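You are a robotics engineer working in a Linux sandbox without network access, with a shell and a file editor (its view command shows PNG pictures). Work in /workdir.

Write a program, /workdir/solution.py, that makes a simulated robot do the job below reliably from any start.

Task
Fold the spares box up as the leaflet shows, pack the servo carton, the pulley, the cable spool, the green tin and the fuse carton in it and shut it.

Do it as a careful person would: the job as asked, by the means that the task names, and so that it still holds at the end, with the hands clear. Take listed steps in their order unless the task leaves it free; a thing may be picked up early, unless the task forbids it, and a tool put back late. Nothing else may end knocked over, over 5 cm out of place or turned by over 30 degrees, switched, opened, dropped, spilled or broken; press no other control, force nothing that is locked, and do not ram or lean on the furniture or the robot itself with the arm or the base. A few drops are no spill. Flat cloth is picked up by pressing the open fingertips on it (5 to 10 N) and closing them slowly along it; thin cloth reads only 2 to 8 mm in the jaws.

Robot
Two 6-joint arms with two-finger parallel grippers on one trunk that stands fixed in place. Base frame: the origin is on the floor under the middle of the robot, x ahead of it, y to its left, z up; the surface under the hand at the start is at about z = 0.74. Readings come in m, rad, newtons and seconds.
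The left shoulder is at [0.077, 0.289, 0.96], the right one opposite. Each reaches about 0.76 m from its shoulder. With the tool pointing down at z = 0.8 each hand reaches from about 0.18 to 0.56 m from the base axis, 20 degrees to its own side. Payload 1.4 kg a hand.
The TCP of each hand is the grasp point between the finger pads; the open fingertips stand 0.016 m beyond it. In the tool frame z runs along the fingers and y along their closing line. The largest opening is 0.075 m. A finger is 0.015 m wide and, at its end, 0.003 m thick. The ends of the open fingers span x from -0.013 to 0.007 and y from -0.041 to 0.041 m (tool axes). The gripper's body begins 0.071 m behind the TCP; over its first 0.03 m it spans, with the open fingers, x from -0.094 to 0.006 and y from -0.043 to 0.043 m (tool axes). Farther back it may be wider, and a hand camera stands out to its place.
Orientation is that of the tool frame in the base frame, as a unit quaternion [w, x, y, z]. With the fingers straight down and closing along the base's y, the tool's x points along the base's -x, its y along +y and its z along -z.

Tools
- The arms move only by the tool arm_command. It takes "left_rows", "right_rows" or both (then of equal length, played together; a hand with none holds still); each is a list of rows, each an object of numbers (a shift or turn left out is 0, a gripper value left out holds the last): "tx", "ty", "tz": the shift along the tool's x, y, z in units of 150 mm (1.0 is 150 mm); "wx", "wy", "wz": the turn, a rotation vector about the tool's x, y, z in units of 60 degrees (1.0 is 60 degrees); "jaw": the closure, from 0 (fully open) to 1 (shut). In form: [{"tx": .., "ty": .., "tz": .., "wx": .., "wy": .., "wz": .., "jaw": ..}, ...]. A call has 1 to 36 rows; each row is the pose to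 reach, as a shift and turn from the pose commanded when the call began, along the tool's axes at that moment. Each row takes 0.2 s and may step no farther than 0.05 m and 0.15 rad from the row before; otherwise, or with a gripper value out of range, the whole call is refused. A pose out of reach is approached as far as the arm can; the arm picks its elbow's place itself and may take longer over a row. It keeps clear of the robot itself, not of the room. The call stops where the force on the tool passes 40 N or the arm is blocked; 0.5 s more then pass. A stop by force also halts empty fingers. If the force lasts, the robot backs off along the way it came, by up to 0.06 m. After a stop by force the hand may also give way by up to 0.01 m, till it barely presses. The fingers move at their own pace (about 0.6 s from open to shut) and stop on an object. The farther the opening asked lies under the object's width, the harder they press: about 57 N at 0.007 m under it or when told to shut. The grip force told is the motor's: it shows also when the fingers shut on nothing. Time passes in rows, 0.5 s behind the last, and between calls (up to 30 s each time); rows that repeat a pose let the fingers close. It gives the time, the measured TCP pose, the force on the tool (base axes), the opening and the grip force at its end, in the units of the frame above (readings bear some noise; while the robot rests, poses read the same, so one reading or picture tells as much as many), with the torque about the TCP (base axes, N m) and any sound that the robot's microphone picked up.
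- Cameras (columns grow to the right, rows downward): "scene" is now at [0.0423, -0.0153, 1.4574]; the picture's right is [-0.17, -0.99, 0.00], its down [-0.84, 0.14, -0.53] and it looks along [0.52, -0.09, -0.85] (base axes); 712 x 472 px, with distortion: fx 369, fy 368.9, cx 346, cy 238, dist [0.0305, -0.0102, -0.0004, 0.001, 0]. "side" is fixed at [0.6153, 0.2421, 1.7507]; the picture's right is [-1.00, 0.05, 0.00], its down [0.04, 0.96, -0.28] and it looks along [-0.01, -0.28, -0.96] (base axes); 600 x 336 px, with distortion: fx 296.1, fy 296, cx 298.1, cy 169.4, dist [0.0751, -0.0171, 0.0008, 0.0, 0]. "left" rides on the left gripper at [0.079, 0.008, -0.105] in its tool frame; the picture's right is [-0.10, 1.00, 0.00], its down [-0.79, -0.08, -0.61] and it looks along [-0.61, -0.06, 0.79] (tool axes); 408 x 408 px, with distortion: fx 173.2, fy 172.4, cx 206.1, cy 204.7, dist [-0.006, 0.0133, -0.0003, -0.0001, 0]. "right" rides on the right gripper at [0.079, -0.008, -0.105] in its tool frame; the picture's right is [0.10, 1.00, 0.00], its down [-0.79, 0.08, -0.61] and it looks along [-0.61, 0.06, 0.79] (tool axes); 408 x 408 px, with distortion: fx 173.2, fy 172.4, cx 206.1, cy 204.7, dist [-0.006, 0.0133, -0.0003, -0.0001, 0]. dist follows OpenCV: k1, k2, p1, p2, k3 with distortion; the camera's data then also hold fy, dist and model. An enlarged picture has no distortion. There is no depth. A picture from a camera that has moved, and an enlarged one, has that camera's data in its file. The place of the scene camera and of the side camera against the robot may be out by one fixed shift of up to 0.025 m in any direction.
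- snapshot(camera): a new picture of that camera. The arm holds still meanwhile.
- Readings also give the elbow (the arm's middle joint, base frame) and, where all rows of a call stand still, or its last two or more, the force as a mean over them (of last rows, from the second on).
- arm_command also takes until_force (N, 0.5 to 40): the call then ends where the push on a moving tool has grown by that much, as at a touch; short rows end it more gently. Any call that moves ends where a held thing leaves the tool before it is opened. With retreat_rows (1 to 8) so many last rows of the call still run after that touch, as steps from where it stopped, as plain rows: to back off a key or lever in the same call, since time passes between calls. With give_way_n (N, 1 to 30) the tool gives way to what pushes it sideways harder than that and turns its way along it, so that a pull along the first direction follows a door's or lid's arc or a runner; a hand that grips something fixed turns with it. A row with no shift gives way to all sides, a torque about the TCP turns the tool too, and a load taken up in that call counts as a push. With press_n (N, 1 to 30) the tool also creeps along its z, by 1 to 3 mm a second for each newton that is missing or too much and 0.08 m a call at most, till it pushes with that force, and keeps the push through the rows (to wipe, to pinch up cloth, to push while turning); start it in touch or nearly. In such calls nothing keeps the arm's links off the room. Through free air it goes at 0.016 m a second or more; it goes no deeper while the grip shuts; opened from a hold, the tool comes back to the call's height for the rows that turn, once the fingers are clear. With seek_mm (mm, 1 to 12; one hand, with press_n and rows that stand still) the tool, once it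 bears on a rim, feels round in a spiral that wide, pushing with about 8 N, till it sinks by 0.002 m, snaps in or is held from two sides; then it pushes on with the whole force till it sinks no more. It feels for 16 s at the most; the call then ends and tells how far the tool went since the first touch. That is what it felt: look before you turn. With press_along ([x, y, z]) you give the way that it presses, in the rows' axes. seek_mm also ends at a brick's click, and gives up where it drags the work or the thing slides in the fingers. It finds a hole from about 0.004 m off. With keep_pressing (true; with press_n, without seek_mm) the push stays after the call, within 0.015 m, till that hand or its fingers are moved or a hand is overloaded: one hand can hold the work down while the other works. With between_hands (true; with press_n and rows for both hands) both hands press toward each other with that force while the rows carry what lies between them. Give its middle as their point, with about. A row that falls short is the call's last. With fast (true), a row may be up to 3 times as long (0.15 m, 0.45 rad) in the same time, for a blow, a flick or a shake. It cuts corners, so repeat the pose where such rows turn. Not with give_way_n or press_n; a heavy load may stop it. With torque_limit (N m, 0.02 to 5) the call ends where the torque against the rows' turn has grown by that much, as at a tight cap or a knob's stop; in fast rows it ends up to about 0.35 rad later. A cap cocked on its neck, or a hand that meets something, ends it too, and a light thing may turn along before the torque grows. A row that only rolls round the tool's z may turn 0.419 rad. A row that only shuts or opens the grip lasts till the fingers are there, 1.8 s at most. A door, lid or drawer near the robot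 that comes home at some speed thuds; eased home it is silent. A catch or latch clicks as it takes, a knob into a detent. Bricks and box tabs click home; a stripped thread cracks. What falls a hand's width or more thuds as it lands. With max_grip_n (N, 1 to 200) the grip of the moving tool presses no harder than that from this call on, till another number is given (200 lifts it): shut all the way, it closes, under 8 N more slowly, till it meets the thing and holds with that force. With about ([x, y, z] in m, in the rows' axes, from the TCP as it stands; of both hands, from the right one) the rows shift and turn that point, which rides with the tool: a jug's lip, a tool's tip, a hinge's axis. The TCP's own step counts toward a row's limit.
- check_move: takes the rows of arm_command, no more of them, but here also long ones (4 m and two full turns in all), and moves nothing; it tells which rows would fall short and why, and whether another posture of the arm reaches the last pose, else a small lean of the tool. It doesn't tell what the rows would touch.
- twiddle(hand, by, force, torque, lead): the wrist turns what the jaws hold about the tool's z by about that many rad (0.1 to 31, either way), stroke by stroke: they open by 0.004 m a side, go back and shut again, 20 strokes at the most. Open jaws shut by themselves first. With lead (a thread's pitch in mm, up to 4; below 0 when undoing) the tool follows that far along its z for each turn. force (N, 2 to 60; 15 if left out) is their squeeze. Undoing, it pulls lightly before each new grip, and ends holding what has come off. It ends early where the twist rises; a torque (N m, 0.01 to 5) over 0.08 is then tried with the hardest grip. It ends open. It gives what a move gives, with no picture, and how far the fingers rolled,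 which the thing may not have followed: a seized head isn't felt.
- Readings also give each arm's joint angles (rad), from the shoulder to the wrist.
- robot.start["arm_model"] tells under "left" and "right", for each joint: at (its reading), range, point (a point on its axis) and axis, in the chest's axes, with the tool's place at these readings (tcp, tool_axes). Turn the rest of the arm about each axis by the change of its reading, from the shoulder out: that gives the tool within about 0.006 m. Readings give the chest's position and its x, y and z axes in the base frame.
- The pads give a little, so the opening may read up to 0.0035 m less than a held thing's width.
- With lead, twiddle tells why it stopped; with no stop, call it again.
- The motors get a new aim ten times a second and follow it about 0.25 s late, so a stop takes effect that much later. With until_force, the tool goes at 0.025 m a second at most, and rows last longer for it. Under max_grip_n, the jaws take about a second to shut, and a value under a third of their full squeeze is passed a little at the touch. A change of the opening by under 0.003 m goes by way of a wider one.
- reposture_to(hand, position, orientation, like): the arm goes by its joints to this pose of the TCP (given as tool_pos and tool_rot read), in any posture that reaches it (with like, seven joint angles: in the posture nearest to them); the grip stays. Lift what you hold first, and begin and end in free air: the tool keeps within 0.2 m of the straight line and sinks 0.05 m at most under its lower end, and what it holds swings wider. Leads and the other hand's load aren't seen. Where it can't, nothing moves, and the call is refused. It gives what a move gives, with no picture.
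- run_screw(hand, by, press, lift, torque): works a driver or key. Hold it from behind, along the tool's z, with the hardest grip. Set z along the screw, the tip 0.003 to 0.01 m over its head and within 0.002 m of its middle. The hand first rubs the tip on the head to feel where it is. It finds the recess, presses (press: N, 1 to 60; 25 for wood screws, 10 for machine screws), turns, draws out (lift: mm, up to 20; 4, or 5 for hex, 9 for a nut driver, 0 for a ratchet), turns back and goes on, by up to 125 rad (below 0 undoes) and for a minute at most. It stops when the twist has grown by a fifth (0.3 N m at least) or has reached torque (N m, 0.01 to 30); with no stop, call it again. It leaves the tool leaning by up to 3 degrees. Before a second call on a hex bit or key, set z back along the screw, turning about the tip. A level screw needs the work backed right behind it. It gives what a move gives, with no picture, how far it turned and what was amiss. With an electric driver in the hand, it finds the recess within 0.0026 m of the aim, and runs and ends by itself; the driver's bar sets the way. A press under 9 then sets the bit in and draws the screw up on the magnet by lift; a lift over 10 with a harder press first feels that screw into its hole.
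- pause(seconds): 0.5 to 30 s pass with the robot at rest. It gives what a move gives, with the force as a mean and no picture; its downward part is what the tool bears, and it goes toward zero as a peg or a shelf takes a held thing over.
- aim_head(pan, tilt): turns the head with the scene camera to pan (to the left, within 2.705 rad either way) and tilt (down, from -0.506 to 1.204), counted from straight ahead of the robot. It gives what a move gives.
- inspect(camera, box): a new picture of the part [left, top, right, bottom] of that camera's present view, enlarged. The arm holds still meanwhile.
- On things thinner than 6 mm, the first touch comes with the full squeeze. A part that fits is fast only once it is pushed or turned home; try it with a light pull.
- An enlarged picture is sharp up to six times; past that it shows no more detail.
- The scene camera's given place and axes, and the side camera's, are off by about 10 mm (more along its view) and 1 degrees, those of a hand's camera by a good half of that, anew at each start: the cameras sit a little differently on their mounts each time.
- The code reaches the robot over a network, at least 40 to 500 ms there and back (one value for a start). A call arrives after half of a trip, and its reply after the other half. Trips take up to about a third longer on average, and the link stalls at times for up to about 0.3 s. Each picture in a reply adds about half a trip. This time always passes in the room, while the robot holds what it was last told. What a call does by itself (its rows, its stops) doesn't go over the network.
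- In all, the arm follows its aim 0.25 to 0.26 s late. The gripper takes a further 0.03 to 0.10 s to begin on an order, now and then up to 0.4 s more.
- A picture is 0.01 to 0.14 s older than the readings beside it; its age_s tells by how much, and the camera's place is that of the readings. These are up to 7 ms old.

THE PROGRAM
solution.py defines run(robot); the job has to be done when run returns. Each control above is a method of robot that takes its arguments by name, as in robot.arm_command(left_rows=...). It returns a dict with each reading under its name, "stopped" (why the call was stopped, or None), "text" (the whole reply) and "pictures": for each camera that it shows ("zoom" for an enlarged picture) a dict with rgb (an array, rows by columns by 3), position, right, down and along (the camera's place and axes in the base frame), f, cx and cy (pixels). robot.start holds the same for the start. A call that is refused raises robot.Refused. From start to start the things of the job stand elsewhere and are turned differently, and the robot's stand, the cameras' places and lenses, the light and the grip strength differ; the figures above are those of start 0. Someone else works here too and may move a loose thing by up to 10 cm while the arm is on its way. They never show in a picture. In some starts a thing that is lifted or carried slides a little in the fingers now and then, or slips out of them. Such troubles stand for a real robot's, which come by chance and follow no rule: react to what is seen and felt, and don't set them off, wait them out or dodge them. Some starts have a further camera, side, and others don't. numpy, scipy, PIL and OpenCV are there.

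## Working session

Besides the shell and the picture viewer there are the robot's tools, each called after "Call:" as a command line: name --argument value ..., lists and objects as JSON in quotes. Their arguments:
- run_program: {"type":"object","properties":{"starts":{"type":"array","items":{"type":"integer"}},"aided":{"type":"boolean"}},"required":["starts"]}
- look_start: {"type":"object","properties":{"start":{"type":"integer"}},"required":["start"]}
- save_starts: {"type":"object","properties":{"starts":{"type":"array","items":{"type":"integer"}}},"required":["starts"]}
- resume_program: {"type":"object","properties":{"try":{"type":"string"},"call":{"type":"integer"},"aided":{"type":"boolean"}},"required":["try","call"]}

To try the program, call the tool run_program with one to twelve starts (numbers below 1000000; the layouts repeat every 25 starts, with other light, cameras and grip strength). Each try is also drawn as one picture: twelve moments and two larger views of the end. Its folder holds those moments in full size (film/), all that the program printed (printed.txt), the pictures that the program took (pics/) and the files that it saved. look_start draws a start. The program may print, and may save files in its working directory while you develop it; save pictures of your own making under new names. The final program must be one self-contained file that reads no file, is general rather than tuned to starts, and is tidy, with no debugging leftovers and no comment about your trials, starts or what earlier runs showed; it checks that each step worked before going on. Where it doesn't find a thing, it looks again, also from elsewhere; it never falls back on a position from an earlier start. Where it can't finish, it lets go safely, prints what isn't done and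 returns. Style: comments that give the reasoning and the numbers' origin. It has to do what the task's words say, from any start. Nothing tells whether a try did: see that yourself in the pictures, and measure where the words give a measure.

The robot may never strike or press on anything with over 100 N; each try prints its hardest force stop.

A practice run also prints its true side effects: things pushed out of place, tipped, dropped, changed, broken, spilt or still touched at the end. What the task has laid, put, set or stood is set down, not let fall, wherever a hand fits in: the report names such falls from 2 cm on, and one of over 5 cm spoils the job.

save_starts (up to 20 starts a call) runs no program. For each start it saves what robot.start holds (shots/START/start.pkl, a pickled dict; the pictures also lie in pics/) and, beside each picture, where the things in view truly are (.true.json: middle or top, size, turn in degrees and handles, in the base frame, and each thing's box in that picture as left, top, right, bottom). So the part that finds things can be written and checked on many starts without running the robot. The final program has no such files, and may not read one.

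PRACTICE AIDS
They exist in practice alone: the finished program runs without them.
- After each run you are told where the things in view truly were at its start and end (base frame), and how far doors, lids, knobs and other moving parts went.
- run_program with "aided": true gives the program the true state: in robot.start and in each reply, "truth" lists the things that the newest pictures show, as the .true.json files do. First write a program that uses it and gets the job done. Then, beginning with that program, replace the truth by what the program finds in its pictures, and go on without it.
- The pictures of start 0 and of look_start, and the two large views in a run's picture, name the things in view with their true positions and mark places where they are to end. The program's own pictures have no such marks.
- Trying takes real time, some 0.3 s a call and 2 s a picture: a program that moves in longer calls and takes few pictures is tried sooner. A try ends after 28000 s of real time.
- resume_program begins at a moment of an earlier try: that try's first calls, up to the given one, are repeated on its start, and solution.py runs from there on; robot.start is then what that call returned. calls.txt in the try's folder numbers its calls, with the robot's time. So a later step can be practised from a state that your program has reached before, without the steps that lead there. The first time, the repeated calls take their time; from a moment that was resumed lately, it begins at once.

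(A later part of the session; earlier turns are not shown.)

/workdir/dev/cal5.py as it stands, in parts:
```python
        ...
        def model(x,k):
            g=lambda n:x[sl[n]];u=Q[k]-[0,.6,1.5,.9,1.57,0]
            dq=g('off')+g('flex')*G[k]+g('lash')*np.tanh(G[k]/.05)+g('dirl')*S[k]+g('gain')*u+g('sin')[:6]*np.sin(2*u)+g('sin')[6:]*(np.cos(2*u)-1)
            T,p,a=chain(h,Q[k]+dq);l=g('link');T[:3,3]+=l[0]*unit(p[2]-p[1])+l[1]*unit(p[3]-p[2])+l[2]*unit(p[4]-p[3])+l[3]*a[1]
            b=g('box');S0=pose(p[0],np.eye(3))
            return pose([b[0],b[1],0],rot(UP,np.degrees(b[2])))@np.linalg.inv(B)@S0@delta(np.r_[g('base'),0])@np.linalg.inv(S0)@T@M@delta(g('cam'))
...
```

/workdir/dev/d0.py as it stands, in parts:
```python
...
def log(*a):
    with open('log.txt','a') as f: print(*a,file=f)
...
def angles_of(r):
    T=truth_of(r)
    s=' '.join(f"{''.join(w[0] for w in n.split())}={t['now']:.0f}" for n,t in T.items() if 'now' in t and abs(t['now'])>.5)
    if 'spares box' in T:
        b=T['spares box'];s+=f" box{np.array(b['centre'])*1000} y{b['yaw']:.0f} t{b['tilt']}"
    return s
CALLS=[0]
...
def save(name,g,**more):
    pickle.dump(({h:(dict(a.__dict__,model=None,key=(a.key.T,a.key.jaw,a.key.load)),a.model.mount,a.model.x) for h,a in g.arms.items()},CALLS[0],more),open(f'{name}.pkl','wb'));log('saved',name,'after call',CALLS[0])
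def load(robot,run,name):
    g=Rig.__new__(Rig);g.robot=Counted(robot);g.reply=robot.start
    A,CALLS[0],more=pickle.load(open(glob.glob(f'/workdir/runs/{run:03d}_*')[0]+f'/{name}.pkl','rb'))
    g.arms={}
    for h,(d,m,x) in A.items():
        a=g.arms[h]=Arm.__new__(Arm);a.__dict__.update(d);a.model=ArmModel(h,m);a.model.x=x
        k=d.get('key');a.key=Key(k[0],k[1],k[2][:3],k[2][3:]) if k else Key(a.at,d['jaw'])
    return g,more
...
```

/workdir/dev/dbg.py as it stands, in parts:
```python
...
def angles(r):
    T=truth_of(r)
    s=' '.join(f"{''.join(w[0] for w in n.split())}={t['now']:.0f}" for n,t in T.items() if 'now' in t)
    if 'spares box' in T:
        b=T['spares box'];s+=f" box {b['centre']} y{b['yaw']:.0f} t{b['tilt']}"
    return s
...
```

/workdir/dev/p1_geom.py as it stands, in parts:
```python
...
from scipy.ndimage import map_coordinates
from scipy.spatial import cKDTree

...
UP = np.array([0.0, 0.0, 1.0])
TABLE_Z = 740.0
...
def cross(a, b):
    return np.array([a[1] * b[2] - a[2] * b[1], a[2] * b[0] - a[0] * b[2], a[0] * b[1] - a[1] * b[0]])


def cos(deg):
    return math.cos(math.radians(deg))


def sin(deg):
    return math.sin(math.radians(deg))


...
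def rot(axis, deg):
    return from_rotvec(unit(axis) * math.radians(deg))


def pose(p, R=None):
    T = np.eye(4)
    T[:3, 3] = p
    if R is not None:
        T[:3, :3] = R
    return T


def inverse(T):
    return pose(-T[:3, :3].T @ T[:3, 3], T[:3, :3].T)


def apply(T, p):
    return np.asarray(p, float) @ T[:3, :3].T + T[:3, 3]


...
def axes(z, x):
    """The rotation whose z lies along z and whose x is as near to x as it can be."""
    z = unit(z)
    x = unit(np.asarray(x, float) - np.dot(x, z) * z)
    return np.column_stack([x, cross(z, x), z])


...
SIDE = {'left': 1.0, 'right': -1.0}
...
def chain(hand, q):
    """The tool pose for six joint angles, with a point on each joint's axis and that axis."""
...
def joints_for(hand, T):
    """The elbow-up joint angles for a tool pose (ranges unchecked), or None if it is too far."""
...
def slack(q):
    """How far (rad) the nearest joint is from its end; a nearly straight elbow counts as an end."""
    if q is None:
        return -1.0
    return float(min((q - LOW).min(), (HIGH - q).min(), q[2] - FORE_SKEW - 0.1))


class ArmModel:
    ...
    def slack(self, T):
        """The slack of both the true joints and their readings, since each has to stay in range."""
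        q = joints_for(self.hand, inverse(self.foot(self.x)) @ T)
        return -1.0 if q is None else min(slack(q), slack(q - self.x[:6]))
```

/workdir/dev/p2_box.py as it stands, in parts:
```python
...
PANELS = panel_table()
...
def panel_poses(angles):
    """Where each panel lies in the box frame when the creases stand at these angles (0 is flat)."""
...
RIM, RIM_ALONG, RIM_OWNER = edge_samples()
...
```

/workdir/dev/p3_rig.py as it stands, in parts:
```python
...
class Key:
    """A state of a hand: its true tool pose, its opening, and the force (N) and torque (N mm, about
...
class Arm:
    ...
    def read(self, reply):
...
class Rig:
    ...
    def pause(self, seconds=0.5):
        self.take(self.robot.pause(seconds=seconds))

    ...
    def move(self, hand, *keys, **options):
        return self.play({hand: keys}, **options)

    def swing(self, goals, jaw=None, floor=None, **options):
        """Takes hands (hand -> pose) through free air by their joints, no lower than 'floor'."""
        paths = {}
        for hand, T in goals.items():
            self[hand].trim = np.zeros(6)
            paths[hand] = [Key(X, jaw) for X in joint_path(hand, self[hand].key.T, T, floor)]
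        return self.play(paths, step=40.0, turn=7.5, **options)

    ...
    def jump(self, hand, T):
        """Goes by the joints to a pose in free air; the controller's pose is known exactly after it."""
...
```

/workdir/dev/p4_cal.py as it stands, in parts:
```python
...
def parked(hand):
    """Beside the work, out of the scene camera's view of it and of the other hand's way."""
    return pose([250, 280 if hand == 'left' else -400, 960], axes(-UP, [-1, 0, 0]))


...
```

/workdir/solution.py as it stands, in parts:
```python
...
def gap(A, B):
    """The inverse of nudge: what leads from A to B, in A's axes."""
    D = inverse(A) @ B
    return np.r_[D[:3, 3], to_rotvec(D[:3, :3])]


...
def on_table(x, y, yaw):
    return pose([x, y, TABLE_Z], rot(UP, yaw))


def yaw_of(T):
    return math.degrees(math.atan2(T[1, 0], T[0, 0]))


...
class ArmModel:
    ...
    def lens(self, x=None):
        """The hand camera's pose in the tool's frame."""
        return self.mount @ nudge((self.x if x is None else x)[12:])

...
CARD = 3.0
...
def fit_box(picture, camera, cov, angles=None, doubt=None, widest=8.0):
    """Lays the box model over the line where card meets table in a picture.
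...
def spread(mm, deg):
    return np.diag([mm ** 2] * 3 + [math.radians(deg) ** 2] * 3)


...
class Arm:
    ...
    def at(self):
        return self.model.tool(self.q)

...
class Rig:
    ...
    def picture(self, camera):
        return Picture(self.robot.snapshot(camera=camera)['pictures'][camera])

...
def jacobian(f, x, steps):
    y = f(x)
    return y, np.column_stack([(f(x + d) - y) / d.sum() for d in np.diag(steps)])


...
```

View /workdir/dev/a.png

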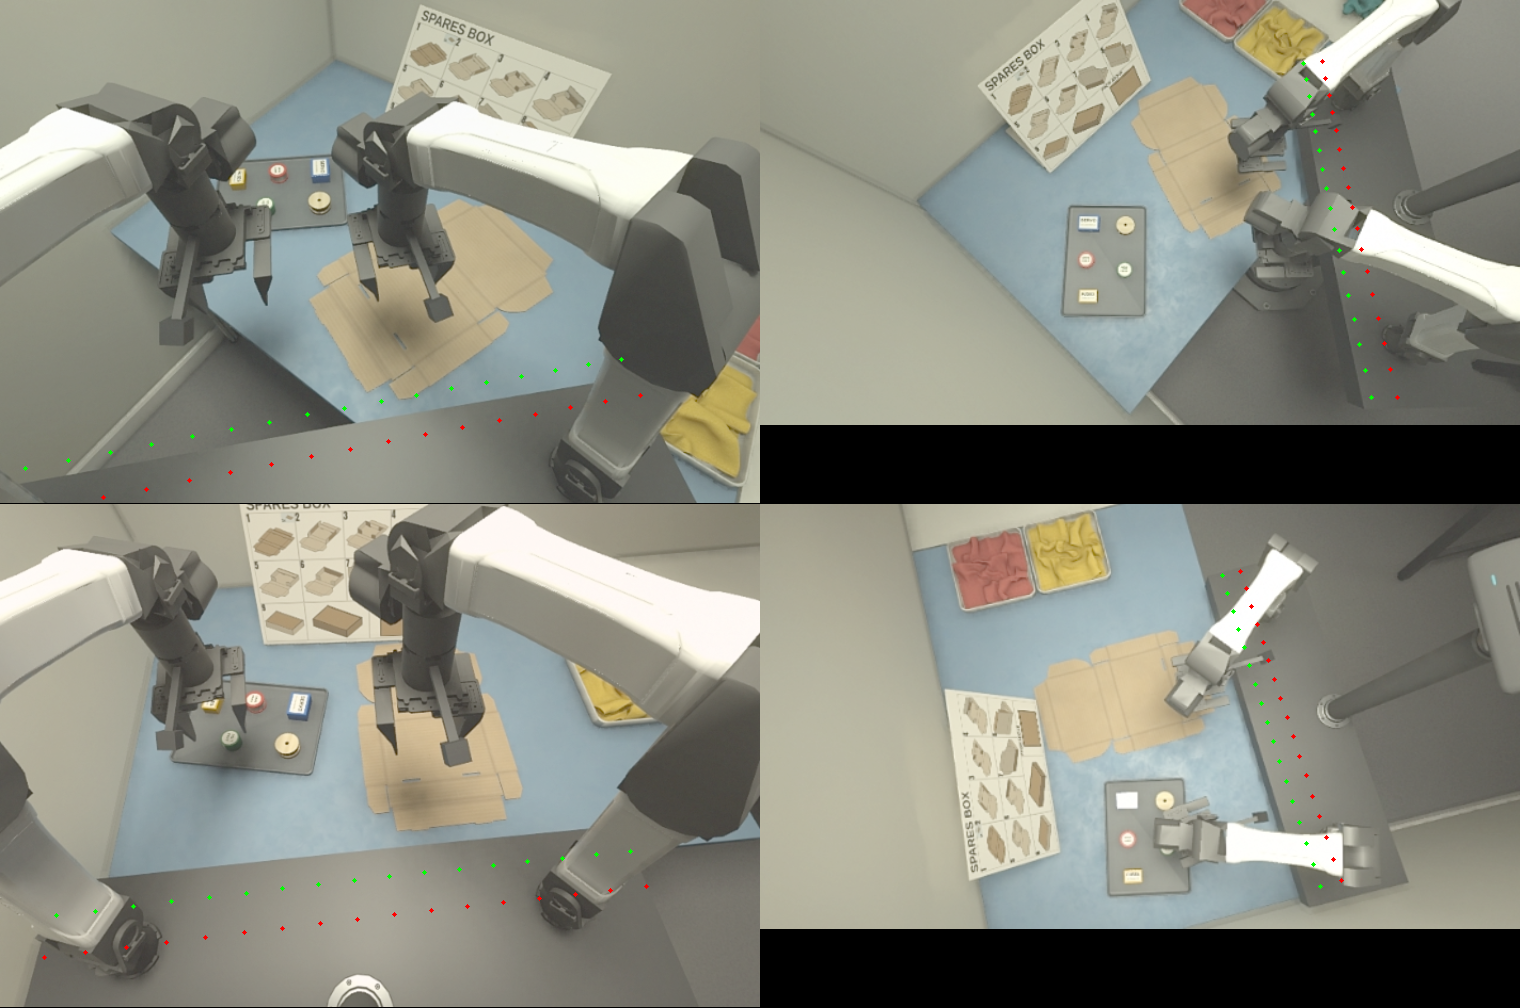

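```bash
cd /workdir/dev; cat > p5_plan.py <<'E'

# ---------------------------------------------------------------- room to move
# The hand as balls (x, y, z, radius) in the tool's frame, measured on pictures of it. A finger is a
# wedge, 68 mm long and 98 mm wide at its root; y counts from its pad.

FINGER_BALLS = np.array([[-10, 6, -38, 14], [-5, 14, -70, 14], [-32, 12, -62, 17], [-58, 14, -72, 16], [-84, 14, -76, 16]], float)
BODY_BALLS = np.array([[-16, 24, -92, 24], [-16, -24, -92, 24], [-76, 24, -92, 24], [-76, -24, -92, 24], [-46, 0, -132, 32],
                       [-46, 0, -182, 36], [15, 0, -135, 9], [50, 0, -135, 9], [85, 0, -132, 20]], float)
# The shut fingers' four edges over their first 40 mm.
NOSE = np.array([[x, s * (3 + 0.3 * d), -d] for d in np.arange(0, 41, 2.0) for x in (5, -5 - 0.85 * d) for s in (1, -1)])
PLATE = np.array([[-100.0, -410, 820], [165, 410, 895]])
AMPLE = 25.0


def balls(hand, q, jaw):
    T, p, a = chain(hand, q)
    fingers = FINGER_BALLS + [0, jaw / 2, 0, 0]
    tool = np.concatenate([fingers, fingers * [1, -1, 1, 1], BODY_BALLS])
    tool[:, :3] = apply(T, tool[:, :3])
    motor = SIDE[hand] * a[4]
    arm = [[*(p[4] + 45 * motor), 36], [*(p[4] + 78 * motor), 36]] + [[*(p[3] + s * (p[2] - p[3])), 46] for s in (0, 0.25, 0.5, 0.75, 1)]
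    return np.concatenate([tool, arm])


def between(a, b):
    """The least gap between two sets of balls."""
    return float((cdist(a[:, :3], b[:, :3]) - a[:, 3:] - b[:, 3]).min())


class Option:
    """One way to do a move: a hand, its keys, a cost for being unusual, and the caller's details.

    margin is the least room (mm) that the keys leave to the table, the robot's own plate and the
    obstacles, with 0.01 rad of joint range counted as 1.5 mm.
    """

    def __init__(self, hand, keys, cost=0.0, **details):
        self.hand, self.keys, self.cost = hand, keys, cost
        self.margin = self.balls = None
        self.__dict__.update(details)

    def rate(self, model, obstacles):
        if self.margin is None:
            self.margin = min(AMPLE, *(150 * model.slack(key.T) for key in self.keys))
            if self.margin > 0:
                b = self.balls = np.concatenate([balls(self.hand, joints_for(self.hand, key.T), key.jaw) for key in self.keys])
                gaps = np.linalg.norm(b[:, :3] - np.clip(b[:, :3], *PLATE), axis=1)
                gaps = np.minimum(gaps, np.minimum(b[:, 2] - TABLE_Z, obstacles.query(b[:, :3])[0]) + 8)
                self.margin = min(self.margin, float((gaps - b[:, 3]).min()))
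        return self.margin


def choose(rig, obstacles, options, partners=None):
    """The option with the most margin less cost, with a partner of the other hand if those are given.

    Returns (score, option, partner); the option is None where none leaves 6 mm.
    """
    best = -math.inf, None, None
    partners = sorted(partners, key=lambda o: o.cost) if partners else None
    for option in sorted(options, key=lambda o: o.cost):
        if AMPLE - option.cost <= best[0]:
            break
        own = option.rate(rig[option.hand].model, obstacles)
        if own < 6 or own - option.cost <= best[0]:
            continue
        if partners is None:
            best = own - option.cost, option, None
        for partner in partners or []:
            if own - option.cost - partner.cost <= best[0]:
                break
            if partner.hand != option.hand and partner.rate(rig[partner.hand].model, obstacles) >= 6:
                margin = min(own, partner.margin, between(option.balls, partner.balls) - 8)
                if margin >= 6 and margin - option.cost - partner.cost > best[0]:
                    best = margin - option.cost - partner.cost, option, partner
    return best


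def box_points(box, angles, without=()):
    """Points on the rims of the panels that stand off the table."""
    poses = panel_poses(angles)
    found = [np.zeros((1, 3)) - 1000]
    for k, name in enumerate(PANELS):
        if name not in without:
            points = apply(poses[name], RIM[RIM_OWNER == k][::5])
            found.append(points[points[:, 2] > 8])
    return apply(box, np.concatenate(found))
E
sed -i 's/^from scipy.spatial import cKDTree/from scipy.spatial import cKDTree\nfrom scipy.spatial.distance import cdist/' p1_geom.py
cat > e3.py <<'E'

def hinge_frame(B,name,along=0.):
    _,p,away,_=PANELS[name];a=np.array([*away,0.]);y=cross(UP,a)
    return B@pose(np.array([*p,0.])+along*np.abs(y),np.column_stack([a,y,UP]))
def straddle(F,flip,pitch,d,t,w,jaw=None,press=26,dz=0):
    p=apply(F,[-d,0,3+5*abs(sin(pitch))+3*sin(max(t,0))+dz]);R=F[:3,:3]@rot([0,-1,0],t)@rot([1,0,0],pitch)@axes(-UP,[0,flip,0])
    u=F[:3,:3]@[cos(t),0,sin(t)]
    return Key(pose(p+u*w/2,R),w if jaw is None else jaw,-press*UP,at=p)
def span(r,d,t,h0=0):
    return d*cos(t)+math.sqrt(max(0,r*r-(d*sin(t)+h0)**2))
def peek(g,h):
    r=g.robot.inspect(camera=h,box=[110,110,310,290]);g.reply=dict(g.reply,truth=r['truth'])
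def S(g,h,F,flip,tag):
    T=inverse(F)@g[h].at;w=g[h].width
    log(CALLS[0],tag,'t%.0f'%g.reply['time_s'],'in',apply(T,[0,-flip*w/2,0]),'w%.1f'%w,'g',g.reply[h+'_grip_force'],'F',F[:3,:3].T@g[h].force,angles_of(g.reply),(g.reply['stopped'] or '')[:60])
def width_at(d,t,a): return (d*sin(a)+3)/sin(a-t)
def crease_options(B,name,alongs,d,tmax):
    for h in SIDE:
        for k,along in enumerate(alongs):
            F=hinge_frame(B,name,along)
            for flip in (1,-1):
                for pitch in (0,-10,10,-20,20):
                    yield Option(h,[straddle(F,flip,pitch,d,t,w) for t,w in((-3,75),(tmax,75),(tmax,25))],abs(pitch)*.4+k,F=F,flip=flip,pitch=pitch)
E
cat > e2.py <<'E'
def run(robot):
    g,m=load(robot,9,'cal');B=m['B'];ang={}
    g.jump('left',parked('left'))
    for name,alongs,r,d in (('right side',(0,),45,24),('left side',(0,),45,24),('left wing',(200,185),36.2,32)):
        T=30
        sc,o,_=choose(g,cKDTree(box_points(B,ang)),crease_options(B,name,alongs,d,T));log(name,sc,o and (o.hand,o.flip,o.pitch))
        if not o: continue
        h,F,flip=o.hand,o.F,o.flip
        H=lambda *a,**k:straddle(F,flip,o.pitch,d,*a,**k)
        g.swing({h:H(-3,75,dz=70).T},75);g.move(h,H(-3,75,dz=8,press=0),H(-3,75,press=0),H(-3,75,press=10),H(-3,75),step=12,hold=1);peek(g,h);S(g,h,F,flip,'down')
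        for a0,tt in ((0,18),(9,30),(27,30),(38,30)):
            h0=r*sin(a0);wf=width_at(d,30,135)
            g.move(h,H(-3,span(r,d,0,h0),span(r,d,0,h0)-9),hold=3,max_grip_n=10);S(g,h,F,flip,'grip')
            for ts in ((2,6,10),(14,18),(24,30))[:2 if tt<20 else 3]:
                g.move(h,*[H(t,span(r,d,t,h0),max(wf,span(r,d,t,h0)-9)) for t in ts]);S(g,h,F,flip,f' t{ts[-1]}')
            if a0>20:
                w=g[h].width
                g.move(h,H(T,w-8,w-14),hold=2);S(g,h,F,flip,' try')
                if g[h].width<w-5: break
            g.move(h,H(tt,75),H(-3,75),hold=1);S(g,h,F,flip,'rest')
        for a,wait in ((135,0),(150,0),(150,30)) if 'wing' in name else ((135,0),(135,15),(135,30),(135,60),(135,120)) if 'right' in name else ((135,30),):
            w=width_at(d,T,a)
            g.move(h,H(T,w,w-1),step=4,hold=2);S(g,h,F,flip,f'a{a} {wait}')
            for k in range(0,wait,30): g.pause(min(30,wait))
            if wait==30: peek(g,h);S(g,h,F,flip,'held')
            g.move(h,H(T,60),step=6,hold=1);S(g,h,F,flip,'rest')
        g.move(h,H(10,60),H(10,60,press=0),H(10,60,press=0,dz=80));peek(g,h);S(g,h,F,flip,'away');ang[name]=85
        g.swing({h:parked(h)})
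    save('a',g,B=B)
E
cat > mk.sh <<'E'
#!/bin/sh
cd /workdir/dev; cat p1_geom.py p2_box.py p3_rig.py p4_cal.py p5_plan.py d0.py "$@" > ../solution.py; python3 -m py_compile ../solution.py
E
./mk.sh e3.py e2.py
cat > t7.py <<'E'
exec(open('/workdir/solution.py').read())
class R: start={};Refused=Exception
g,m=load(R,9,'cal');B=m['B']
for name,alongs,r,d in (('right side',(0,),45,24),('left side',(0,),45,24),('left wing',(200,185),36.2,32)):
    sc,o,_=choose(g,cKDTree(box_points(B,{})),crease_options(B,name,alongs,d,30));print(name,sc,o and (o.hand,o.flip,o.pitch))
E
python3 t7.py
```

```text
right side 25.0 ('left', -1, 0)
left side 25.0 ('left', 1, 0)
left wing 21.0 ('left', 1, -10)
```

Call:
resume_program --try "009_start16" --call 39 --aided true

```text
start 16: the program ran to its end; ended at 493 s after 92 calls; force stops 0; side effects: none; picture: runs/022_start16/film.png
truly, at the start (base frame, m): spares box middle [0.343, 0.111, 0.741], turned -84.0 degrees; servo carton middle [0.406, 0.399, 0.757], turned 139.0 degrees; spares box inside top [0.345, 0.112, 0.743], turned -84.0 degrees; pulley middle [0.334, 0.469, 0.756], turned 139.0 degrees; cable spool middle [0.473, 0.474, 0.756], turned 139.0 degrees; green tin middle [0.412, 0.559, 0.756], turned 139.0 degrees; fuse carton middle [0.526, 0.551, 0.755], turned 139.0 degrees; spares box right front ear middle [0.257, -0.033, 0.741], turned to -0.0 degrees (shut 90.0, open 0.0); spares box front wall middle [0.244, 0.1, 0.741], turned to -0.0 degrees (shut 90.0, open 0.0); spares box wall top middle [0.219, 0.098, 0.741], turned to -0.0 degrees (shut 90.0, open 0.0); spares box inner wall middle [0.193, 0.095, 0.741], turned to -0.0 degrees (shut 90.0, open 0.0); spares box right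 side middle [0.358, -0.022, 0.741], turned to 0.0 degrees (shut 90.0, open 0.0); spares tray middle [0.432, 0.503, 0.746], turned 139.0 degrees; spares box left side middle [0.328, 0.245, 0.741], turned to 0.0 degrees (shut 90.0, open 0.0); spares box right back ear middle [0.456, -0.011, 0.741], turned to 0.0 degrees (shut 90.0, open 0.0); spares box back wall middle [0.442, 0.122, 0.741], turned to -0.0 degrees (shut 90.0, open 0.0)
truly, at the end (base frame, m): spares box middle [0.343, 0.127, 0.742], turned -83.0 degrees; servo carton middle [0.406, 0.399, 0.757], turned 139.0 degrees; spares box inside top [0.345, 0.127, 0.743], turned -83.0 degrees; pulley middle [0.334, 0.469, 0.756], turned 139.0 degrees; cable spool middle [0.473, 0.474, 0.756], turned 139.0 degrees; green tin middle [0.412, 0.559, 0.756], turned 139.0 degrees; fuse carton middle [0.526, 0.551, 0.755], turned 139.0 degrees; spares box left front ear middle [0.225, 0.247, 0.742], turned to 0.3 degrees (shut 90.0, open 0.0); spares box left side middle [0.326, 0.26, 0.742], turned to 0.1 degrees (shut 90.0, open 0.0); spares box left back ear middle [0.424, 0.273, 0.742], turned to 0.6 degrees (shut 90.0, open 0.0); spares box front wall middle [0.244, 0.114, 0.742], turned to 0.2 degrees (shut 90.0, open 0.0); spares box wall top middle [0.219, 0.111, 0.742], turned to -0.0 degrees (shut 90.0, open 0.0); spares box inner wall middle [0.194, 0.108, 0.742], turned to -0.0 degrees (shut 90.0, open 0.0); spares box back wall middle [0.441, 0.14, 0.742], turned to -0.1 degrees (shut 90.0, open 0.0); spares box left lid wing middle [0.522, 0.275, 0.742], turned to 0.4 degrees (shut 90.0, open 0.0); spares box right front ear middle [0.258, -0.008, 0.761], turned to -0.0 degrees (shut 90.0, open 0.0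)
truly, parts that move: spares box right front ear turns from 90 (shut) to 0 (open) degrees: -0 at the start, -0 to -0 on the way, -0 at the end; spares box front wall turns from 90 (shut) to 0 (open) degrees: -0 at the start, -0 to 0.5 on the way, 0.2 at the end; spares box wall top turns from 90 (shut) to 0 (open) degrees: -0 at the start, -0 to -0 on the way, -0 at the end; spares box inner wall turns from 90 (shut) to 0 (open) degrees: -0 at the start, -0 to -0 on the way, -0 at the end; spares box right side turns from 90 (shut) to 0 (open) degrees: 0 at the start, 0 to 116.6 on the way, 57.8 at the end; spares box left side turns from 90 (shut) to 0 (open) degrees: 0 at the start, -0.2 to 0.1 on the way, 0.1 at the end; spares box right back ear turns from 90 (shut) to 0 (open) degrees: 0 at the start, 0 to 0.1 on the way, 0.1 at the end; spares box back wall turns from 90 (shut) to 0 (open) degrees: -0 at the start, -0.1 to 0.2 on the way, -0.1 at the end
```

```bash
cd /workdir; cat runs/022*/log.txt | sed 's/ 74[12].\] y/] y/; s/ t0 *$//; s/  */ /g' | cut -c1-150
```

```text
right side 25.0 ('left', -1, 0)
43 down t78 in [-21.4 1.3 0.6] w74.4 g 0.1 F [ 0.6 0.7 26.1] box[343. 111.] y-84
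44 grip t80 in [-21. 2. 0.8] w67.4 g 12.7 F [-0.9 -0.3 25.3] box[343. 110.] y-84
45 t10 t82 in [-24. -0. 0.7] w66.1 g 9.0 F [ 1.9 1.4 23.5] rs=18 box[343. 110.] y-84
46 t18 t83 in [-24.4 -0.6 0.9] w64.5 g 5.9 F [ 1.7 0. 25. ] rs=31 box[343. 110.] y-84
47 rest t85 in [-19.6 0.4 0.9] w75.0 g 0.1 F [-2.6 -1.3 25.4] rs=10 box[343. 110.] y-84
48 grip t87 in [-20.1 1.1 0.9] w66.5 g 10.6 F [ 0.3 0.4 24.8] rs=10 box[343. 110.] y-84
49 t10 t89 in [-23.6 -0.1 0.6] w64.8 g 7.2 F [ 1.2 0.1 24.3] rs=28 box[343. 110.] y-84
50 t18 t90 in [-24.2 -0.5 1. ] w62.6 g 6.5 F [ 1.8 0.2 24.8] rs=40 box[343. 110.] y-84
51 t30 t92 in [-25.4 -2.1 1.4] w58.0 g 6.9 F [ 2.3 0.3 24.4] rs=59 box[343. 110.] y-84
52 rest t94 in [-19.4 0.4 0.9] w74.8 g 0.1 F [-0.8 0.7 24.9] rs=26 box[343. 110.] y-84
53 grip t95 in [-19.4 0.8 0.8] w62.1 g 14.0 F [ 1.1 0.5 25. ] rs=26 box[343. 110.] y-84
54 t10 t97 in [-21.2 0.2 0.7] w56.3 g 9.6 F [ 0.8 0.4 25.7] rs=47 box[343. 110.] y-84
55 t18 t98 in [-21.8 -0. 1. ] w53.2 g 7.8 F [ 0.9 -1.3 24.5] rs=59 box[343. 110.] y-84
56 t30 t100 in [-23.1 -2.1 1.4] w44.7 g 3.1 F [ 1.4 0.3 23. ] rs=82 box[343. 110.] y-84
57 try t101 in [-22.7 -2. 1.2] w32.3 g 0.0 F [ 3.3 0.2 23.9] rs=100 box[343. 110.] y-84
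58 a135 0 t103 in [-22.5 -2.2 1.1] w18.9 g 0.2 F [ 2.7 -0.2 23.7] rs=117 box[343. 110.] y-84
59 rest t105 in [-20.9 -2.3 2. ] w59.0 g 0.1 F [ 0.9 -0.2 21.5] rs=60 box[343. 110.] y-84
60 a135 15 t107 in [-20.8 -1.4 0.8] w52.1 g 8.7 F [ 6.8 -2.1 22.8] rs=59 box[344. 111.] y-84
62 rest t124 in [-18.7 -0.6 1.8] w58.4 g 0.0 F [ 1.5 0.6 22.5] rs=59 box[344. 111.] y-84
63 a135 30 t126 in [-19.1 -0.4 0.8] w50.2 g 7.2 F [ 5.8 -1.5 23.5] rs=60 box[344. 111.] y-84
65 held t157 in [-19.6 -0. 0.8] w49.7 g 6.4 F [ 5.1 -1.5 23.6] rs=60 box[344. 112.] y-84
66 rest t159 in [-18.5 -0.4 1.3] w58.2 g 0.0 F [ 2.9 1. 21.4] rs=60 box[344. 112.] y-84
67 a135 60 t161 in [-18.2 0.5 0.9] w48.1 g 6.5 F [ 6.4 -1.7 23.9] rs=61 box[344. 112.] y-83
70 rest t224 in [-16.9 0.5 1.4] w58.4 g 0.1 F [ 2.4 0.9 21.2] rs=60 box[344. 115.] y-83
71 a135 120 t226 in [-16.3 1.7 0.7] w44.7 g 8.0 F [ 6.2 -0.9 23.7] rs=61 box[344. 115.] y-83
76 rest t350 in [-16.7 1.2 1.3] w58.4 g 0.1 F [ 2.4 0.3 21. ] rs=58 box[344. 121.] y-83
78 away t352 in [-25.2 -1.6 80.1] w60.1 g 0.1 F [-1.7 -1.6 -0.1] rs=58 box[343. 123.] y-83
left side 25.0 ('left', 1, 0)
82 down t361 in [-18. -1.1 2.9] w74.3 g 0.1 F [-7.3 1.1 28.6] box[343. 123.] y-83
83 grip t362 in [-17.5 -1.3 3.2] w72.7 g 7.8 F [-2.8 -0.5 27.4] lbe=1 box[343. 123.] y-83
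84 t10 t364 in [-20.1 -1.5 3.5] w60.7 g 0.0 F [ 0.6 -0.2 26.5] lbe=1 box[343. 123.] y-83
85 t18 t365 in [-20.4 -1.9 4. ] w56.8 g 0.1 F [ 0.9 -0.3 25. ] lbe=1 box[343. 123.] y-83
86 rest t367 in [-16.5 -0.1 2.5] w74.8 g 0.0 F [-3.5 -0.9 28.3] lbe=1 box[343. 123.] y-83
87 grip t368 in [-16.4 -1.6 3.1] w73.6 g 9.3 F [-1.4 -0.3 28.9] lbe=1 box[343. 123.] y-83
88 t10 t370 in [-18.1 -1.8 3.8] w58.7 g 0.1 F [-1.3 0.6 26.8] lbe=1 box[343. 124.] y-83
89 t18 t371 in [-19.1 -2.3 4. ] w56.1 g 0.0 F [-0.2 0.9 25.5] lbe=1 box[343. 124.] y-83
90 t30 t372 in [-20.7 -2.2 3.8] w51.4 g 0.0 F [ 1.1 2.2 24.8] lbe=1 box[343. 124.] y-83
91 rest t374 in [-14.7 -0.4 2.5] w75.1 g 0.1 F [-1.5 -0.7 27.4] lbe=1 box[343. 124.] y-83
92 grip t376 in [-16.5 -0.3 2.6] w73.2 g 7.0 F [ 1.1 -1.4 28.8] lbe=1 box[343. 124.] y-83
93 t10 t377 in [-17.2 -2.2 3.9] w56.3 g 0.1 F [ 0.3 0.5 25.4] lbe=1 box[343. 125.] y-83
94 t18 t378 in [-18.4 -2.6 4. ] w49.2 g 0.0 F [ 0.8 0. 21.5] lbe=1 box[343. 125.] y-83
95 t30 t380 in [-19.7 -2.4 3.8] w41.2 g 0.1 F [ 0.1 0.6 23.6] lbe=1 box[343. 125.] y-83
96 try t381 in [-19.7 -2.4 3.6] w28.1 g 0.0 F [ 2.6 0.3 24.8] lbe=1 rs=58 box[343. 125.] y-83
97 a135 30 t383 in [-19.6 -2.7 3.4] w18.9 g 0.0 F [ 1.7 -0.3 25. ] lbe=1 rs=58 box[343. 126.] y-83
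99 held t414 in [-19.6 -2.6 3.3] w18.7 g 0.0 F [ 1.2 -0.6 24.2] lbe=1 rs=58 box[343. 125.] y-83
100 rest t415 in [-17.7 -3.4 3.8] w58.5 g 0.1 F [-0.3 -1. 24.9] lbe=1 box[343. 125.] y-83
102 away t418 in [-20.9 2.3 81.6] w59.7 g 0.2 F [ 1.1 1.2 -0.4] lbe=1 box[343. 125.] y-83
left wing 21.0 ('left', 1, -10)
106 down t426 in [-25.9 4. -2.1] w74.3 g 0.1 F [-3.4 -0.8 23.9] lbe=1 box[343. 125.] y-83
107 grip t428 in [-25.6 3.4 -1.8] w72.8 g 7.3 F [-1.8 0.3 24.6] lbe=1 box[343. 125.] y-83
108 t10 t429 in [-28.7 2.8 -0.6] w59.3 g 0.1 F [-0.8 0.2 23.7] lbe=1 box[343. 125.] y-83
109 t18 t430 in [-30.3 2.4 -0.4] w55.9 g 0.1 F [ 0.4 0.3 23.2] lbe=1 box[343. 125.] y-83
110 rest t432 in [-24.9 4.2 -2.1] w74.7 g 0.1 F [-2.2 -1.6 24.1] lbe=1 box[343. 125.] y-83
111 grip t433 in [-24.5 4.3 -2.1] w73.3 g 6.5 F [-1.4 -0.4 24.7] lbe=1 box[343. 125.] y-83
112 t10 t434 in [-27.9 4.3 -1.7] w62.3 g 0.1 F [ 1.2 -1.1 24.4] lbe=1 box[343. 125.] y-83
113 t18 t436 in [-27.9 3.9 -1.4] w53.7 g 0.1 F [-0.9 -1.6 22.8] llw=1 lbe=1 box[343. 126.] y-83
114 t30 t437 in [-30.2 1.9 -0.1] w46.1 g 0.1 F [-0.3 -3. 23.8] llw=1 lbe=1 rs=58 box[343. 126.] y-83
115 rest t439 in [-22.8 4. -2.5] w74.8 g 0.0 F [-1.6 -1.8 23.8] lbe=1 box[343. 126.] y-83
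116 grip t440 in [-20.6 4.1 -1.9] w67.8 g 8.3 F [-1.3 -0.6 24.1] lbe=1 box[343. 126.] y-83
117 t10 t442 in [-24.1 2.6 -0.5] w53.9 g 0.1 F [ 0.4 1.3 24.4] lbe=1 box[343. 126.] y-83
118 t18 t443 in [-26. 2.7 -0.2] w46.7 g 0.0 F [ 1.6 0. 23. ] lbe=1 box[343. 126.] y-83
119 t30 t445 in [-26.6 1.8 -0.5] w34.2 g 0.1 F [-1.7 -2.2 24.2] lbe=1 rs=58 box[343. 126.] y-83
120 try t446 in [-26.9 1.5 -0.5] w19.4 g 0.1 F [ 2. -0.5 24.1] lbe=1 rs=58 box[343. 127.] y-83
121 a135 0 t448 in [-27.1 1.6 -0.6] w24.3 g 0.1 F [ 1.5 -0.4 23.7] lbe=1 rs=58 box[343. 127.] y-83
122 rest t449 in [-25.5 1.4 -0.3] w59.0 g 0.0 F [ 0.5 0.2 23.9] lbe=1 rs=58 box[343. 127.] y-83
123 a150 0 t451 in [-26.7 1.5 -0.5] w19.9 g 0.0 F [ 1. -1. 24.4] lbe=1 rs=58 box[343. 127.] y-83
124 rest t453 in [-24. 1.5 -0.4] w59.0 g 0.0 F [-0.2 -2.2 23.6] lbe=1 rs=58 box[343. 127.] y-83
125 a150 30 t455 in [-26.3 1.9 -0.6] w20.6 g 0.1 F [ 1.8 -0.7 24.2] lbe=1 rs=58 box[343. 127.] y-83
127 held t486 in [-26.5 1.9 -0.6] w20.1 g 0.1 F [ 0.7 -1.8 24.1] lbe=1 rs=58 box[343. 127.] y-83
128 rest t488 in [-23.3 1.6 -0.1] w59.0 g 0.0 F [-1. -2. 23.5] lbe=1 rs=58 box[343. 127.] y-83
130 away t490 in [-27.6 0.4 79. ] w60.3 g 0.1 F [-0.6 1.8 0.2] lbe=1 box[343. 127.] y-83
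saved a after call 131
```

```bash
cd /workdir
cd dev; cat > p6_fold.py <<'E'

# ---------------------------------------------------------------- folding

def springs_back_to(angle):
    """Where a crease comes to rest after it was bent briefly to this angle."""
    return max(0.0, 0.58 * angle - 8)


class Straddle:
    """Hand poses for folding a flap that lies on the table, with one hand.

    The inner fingertip pins the card 'inset' mm inside the crease and the outer pad holds the
    flap's edge. Tilting the hand about the inner tip lifts the edge; nothing has to get under it.
    """
    PRESS = 26.0

    def __init__(self, box, name, along, flip, pitch, inset):
        self.name, self.along, self.flip, self.pitch, self.inset = name, along, flip, pitch, inset
        _, point, away, _ = PANELS[name]
        out = np.array([*away, 0.0])
        self.frame = box @ pose(np.array([*point, 0.0]) + along * np.abs(cross(UP, out)), np.column_stack([out, cross(UP, out), UP]))

    def moved(self, box):
        return Straddle(box, self.name, self.along, self.flip, self.pitch, self.inset)

    def key(self, tilt, opening, jaw=None, press=PRESS, above=0.0):
        """The inner tip stays put when the fingers stand 'opening' apart; jaw is what is asked of them."""
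        F = self.frame
        pin = apply(F, [-self.inset, 0, CARD + 5 * abs(sin(self.pitch)) + 3 * sin(max(tilt, 0)) + above])
        R = F[:3, :3] @ rot([0, -1, 0], tilt) @ rot([1, 0, 0], self.pitch) @ axes(-UP, [0, self.flip, 0])
        middle = pin + F[:3, :3] @ [cos(tilt), 0, sin(tilt)] * opening / 2
        return Key(pose(middle, R), opening if jaw is None else jaw, -press * UP, at=pin)


class Job:
    def __init__(self, rig, box):
        self.rig, self.box, self.angles, self.room = rig, box, {}, np.zeros((0, 3))

    def obstacles(self, *without):
        return cKDTree(np.concatenate([self.room, box_points(self.box, self.angles, without)]))

    def refresh(self, hand, doubt=None, mm=8.0, deg=3.0):
        """Measures the box's place, and the creases in doubt, from the hand camera as it stands."""
        arm = self.rig[hand]
        camera = arm.at @ arm.model.lens()
        guess = inverse(self.box) @ camera
        slide = jacobian(lambda v: gap(guess, pose([*v[:2], 0], rot(UP, v[2])) @ guess), np.zeros(3), [0.01] * 3)[1]
        cov = slide @ np.diag([mm ** 2, mm ** 2, deg ** 2]) @ slide.T + spread(1.0, 0.4)
        doubt = {**{k: 6.0 for k, a in self.angles.items() if a}, **(doubt or {})}
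        fit = fit_box(self.rig.picture(hand), guess, cov, self.angles, doubt, widest=14)
        log('   fit', hand, fit.count, round(fit.share, 2), {k: (round(fit.angles[k]), round(fit.doubt[k], 1)) for k in doubt})
        if fit.count < 120 or fit.share < 0.6:
            return None
        seen = camera @ inverse(fit.camera)
        # Keep the spot under the fingers exact when the pose is laid flat on the table.
        spot = apply(inverse(seen), [*arm.at[:2, 3], TABLE_Z])
        turn = rot(UP, yaw_of(seen))
        self.box = on_table(*(arm.at[:3, 3] - turn @ spot)[:2], yaw_of(seen))
        log('   box', self.box[:2, 3], round(yaw_of(self.box), 1))
        return fit

    def crease_options(self, name, alongs, inset, tilt):
        for hand, (k, along), flip, pitch in itertools.product(SIDE, enumerate(alongs), (1, -1), (0, -10, 10, -20, 20)):
            s = Straddle(self.box, name, along, flip, pitch, inset)
            yield Option(hand, [s.key(-3, 75), s.key(30, 60), s.key(tilt, 20)], 0.4 * abs(pitch) + k, straddle=s)

    def lift_flap(self, hand, s, length, rest=0.0):
        """Strokes the flap up till its edge can slide on the pad; ends with it held at 30 degrees of tilt."""
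        rig, arm = self.rig, self.rig[hand]

        def span(tilt):
            rise = min(length, s.inset * sin(max(tilt, 0)) + length * sin(rest))
            return s.inset * cos(tilt) + math.sqrt(length ** 2 - rise ** 2), tilt + math.degrees(math.asin(rise / length))

        for _ in range(6):
            rig.move(hand, s.key(-3, span(0)[0], span(0)[0] - 9), hold=3, max_grip_n=10)
            T(self, hand, 'grip')
            # While the flap is flat, only the pad's last 3 mm bear on it, so that stroke is short.
            tilts = (2, 6, 10, 14, 18) + ((24, 30) if rest > 4 else ())
            rig.move(hand, *[s.key(t, span(t)[0], span(t)[0] - 9) for t in tilts])
            opening, angle = span(tilts[-1])
            T(self, hand, f'stroke {opening:.0f} {angle:.0f}')
            held = arm.width > opening - 7
            if held and angle - 30 > 48:
                return True
            rest = max(rest, springs_back_to(angle) if held else 3.0)
            rig.move(hand, s.key(tilts[-1], 75), s.key(-3, 75), hold=1)
        return False
E
cat > e3.py <<'E'

def peek(g,h):
    r=g.robot.inspect(camera=h,box=[100,100,320,300]);g.reply=dict(g.reply,truth=r['truth'])
def T(j,h,tag):
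    g=j.rig;a=g[h];I=inverse(j.box)
    log(CALLS[0],tag,'t%.0f'%g.reply['time_s'],'at',apply(I,a.at[:3,3]),'lag',I[:3,:3]@(a.key.T-a.at)[:3,3],'%.0fdeg'%np.degrees(np.linalg.norm(gap(a.at,a.key.T)[3:])),'w%.1f'%a.width,'g%.0f'%g.reply[h+'_grip_force'],'F',np.round(I[:3,:3]@a.force).astype(int),angles_of(g.reply),(g.reply['stopped'] or '')[:70])
def wait(g,s):
    for k in range(0,s,30): g.pause(min(30,s-k))
def keep(name,j): save(name,j.rig,B=j.box,angles=j.angles)
def job(robot,run,name):
    g,m=load(robot,run,name);j=Job(g,m['B']);j.angles=m.get('angles',{});return j,g
E
cat > e2.py <<'E'
def run(robot):
    j,g=job(robot,9,'cal')
    g.jump('left',parked('left'))
    for name,alongs,r,d,tilt in (('right side',(0,),45,24,46),('left side',(0,),45,24,46),('left wing',(200,185),36.2,32,30)):
        sc,o,_=choose(g,j.obstacles(),j.crease_options(name,alongs,d,tilt));log(name,sc,o and (o.hand,o.straddle.flip,o.straddle.pitch))
        if not o: continue
        h,s=o.hand,o.straddle
        g.swing({h:s.key(-3,75,above=60).T},75,hold=1);j.refresh(h);s=s.moved(j.box)
        g.move(h,s.key(-3,75,above=8,press=0),s.key(-3,75,press=0),s.key(-3,75,press=10),s.key(-3,75),step=12,hold=1);T(j,h,'down')
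        if not j.lift_flap(h,s,r): log('no');return
        P=lambda t,u=3:s.key(t,d*cos(t)+1.5,d*cos(t)+1.5-u)
        g.move(h,P(30),step=5,hold=1);T(j,h,'parallel')
        for hold in {'right side':(0,15,30,60,120),'left side':(30,),'left wing':(0,30)}[name]:
            if 'side' in name: g.move(h,P(38),P(46),hold=1)
            else: g.move(h,s.key(30,8,3),step=4,hold=2,max_grip_n=14)
            T(j,h,f'bent {hold}');wait(g,hold)
            if hold==30: peek(g,h);T(j,h,'held')
            g.move(h,s.key(15,30),s.key(10,55),hold=1);T(j,h,'rest')
            g.move(h,P(12),P(30),step=5)  if hold!={'right side':120,'left side':30,'left wing':30}[name] else 0
        g.move(h,s.key(5,60),s.key(5,60,press=0),s.key(5,60,press=0,above=80),hold=1);j.angles[name]=88;j.refresh(h,{name:20});T(j,h,'away')
        g.swing({h:parked(h)})
    keep('a',j)
E
sed -i 's/p5_plan.py d0.py/p5_plan.py p6_fold.py d0.py/' mk.sh; ./mk.sh e3.py e2.py
cat > lg.sh <<'E'
#!/bin/sh
d=$(ls -d /workdir/runs/* | tail -1); sed 's/ 74[12].\] y/] y/; s/ t0 *$//; s/  */ /g; s/\[ /[/g; s/\. / /g; s/\.\]/]/g' $d/log.txt | cut -c1-${1:-170}; tail -5 $d/printed.txt
E
chmod +x lg.sh
cat > t7.py <<'E'
exec(open('/workdir/solution.py').read())
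class R: start={};Refused=Exception
j,g=job(R,9,'cal')
for name,alongs,r,d,tilt in (('right side',(0,),45,24,46),('left side',(0,),45,24,46),('left wing',(200,185),36.2,32,30)):
    sc,o,_=choose(g,j.obstacles(),j.crease_options(name,alongs,d,tilt));print(name,sc,o and (o.hand,o.straddle.flip,o.straddle.pitch))
E
python3 t7.py
```

```text
right side 21.238998676425922 ('left', -1, 0)
left side 21.238998676425922 ('left', 1, 0)
left wing 21.0 ('left', 1, -10)
```

Call:
resume_program --try "009_start16" --call 39 --aided true

```text
start 16: the program ran to its end; ended at 409 s after 66 calls; force stops 1, the hardest at 40 N; side effects: spares box is still touched; picture: runs/023_start16/film.png
truly, at the start (base frame, m): spares box middle [0.343, 0.111, 0.741], turned -84.0 degrees; servo carton middle [0.406, 0.399, 0.757], turned 139.0 degrees; spares box inside top [0.345, 0.112, 0.743], turned -84.0 degrees; pulley middle [0.334, 0.469, 0.756], turned 139.0 degrees; cable spool middle [0.473, 0.474, 0.756], turned 139.0 degrees; green tin middle [0.412, 0.559, 0.756], turned 139.0 degrees; fuse carton middle [0.526, 0.551, 0.755], turned 139.0 degrees; spares box right front ear middle [0.257, -0.033, 0.741], turned to -0.0 degrees (shut 90.0, open 0.0); spares box front wall middle [0.244, 0.1, 0.741], turned to -0.0 degrees (shut 90.0, open 0.0); spares box wall top middle [0.219, 0.098, 0.741], turned to -0.0 degrees (shut 90.0, open 0.0); spares box inner wall middle [0.193, 0.095, 0.741], turned to -0.0 degrees (shut 90.0, open 0.0); spares box right side middle [0.358, -0.022, 0.741], turned to 0.0 degrees (shut 90.0, open 0.0); spares tray middle [0.432, 0.503, 0.746], turned 139.0 degrees; spares box left side middle [0.328, 0.245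, 0.741], turned to 0.0 degrees (shut 90.0, open 0.0); spares box right back ear middle [0.456, -0.011, 0.741], turned to 0.0 degrees (shut 90.0, open 0.0); spares box back wall middle [0.442, 0.122, 0.741], turned to -0.0 degrees (shut 90.0, open 0.0)
truly, at the end (base frame, m): spares box middle [0.344, 0.115, 0.741], turned -84.0 degrees; servo carton middle [0.406, 0.399, 0.757], turned 139.0 degrees; spares box inside top [0.346, 0.115, 0.743], turned -84.0 degrees; pulley middle [0.334, 0.469, 0.756], turned 139.0 degrees; cable spool middle [0.473, 0.474, 0.756], turned 139.0 degrees; green tin middle [0.412, 0.559, 0.756], turned 139.0 degrees; fuse carton middle [0.526, 0.551, 0.755], turned 139.0 degrees; spares box left side middle [0.33, 0.242, 0.756], turned to 40.5 degrees (shut 90.0, open 0.0); spares box left back ear middle [0.428, 0.253, 0.756], turned to 0.1 degrees (shut 90.0, open 0.0); spares box left front ear middle [0.228, 0.231, 0.756], turned to 0.0 degrees (shut 90.0, open 0.0); spares box back wall middle [0.443, 0.126, 0.741], turned to 0.1 degrees (shut 90.0, open 0.0); spares box front wall middle [0.245, 0.103, 0.742], turned to 0.1 degrees (shut 90.0, open 0.0); spares box wall top middle [0.22, 0.101, 0.742], turned to -0.0 degrees (shut 90.0, open 0.0); spares box left lid wing middle [0.525, 0.26, 0.742], turned to 0.0 degrees (shut 90.0, open 0.0); spares box inner wall middle [0.194, 0.098, 0.742], turned to -0.0 degrees (shut 90.0, open 0.0); spares box lid middle [0.536, 0.136, 0.742], turned to -0.1 degrees (shut 90.0, open 0.0)
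truly, parts that move: spares box right front ear turns from 90 (shut) to 0 (open) degrees: -0 at the start, -0 to -0 on the way, 0 at the end; spares box front wall turns from 90 (shut) to 0 (open) degrees: -0 at the start, -0 to 0.1 on the way, 0.1 at the end; spares box wall top turns from 90 (shut) to 0 (open) degrees: -0 at the start, -0 to -0 on the way, -0 at the end; spares box inner wall turns from 90 (shut) to 0 (open) degrees: -0 at the start, -0 to -0 on the way, -0 at the end; spares box right side turns from 90 (shut) to 0 (open) degrees: 0 at the start, 0 to 131.1 on the way, 77.5 at the end; spares box left side turns from 90 (shut) to 0 (open) degrees: 0 at the start, 0 to 80.3 on the way, 40.5 at the end; spares box right back ear turns from 90 (shut) to 0 (open) degrees: 0 at the start, 0 to 0.2 on the way, -0 at the end; spares box back wall turns from 90 (shut) to 0 (open) degrees: -0 at the start, -0 to 0.2 on the way, 0.1 at the end
```

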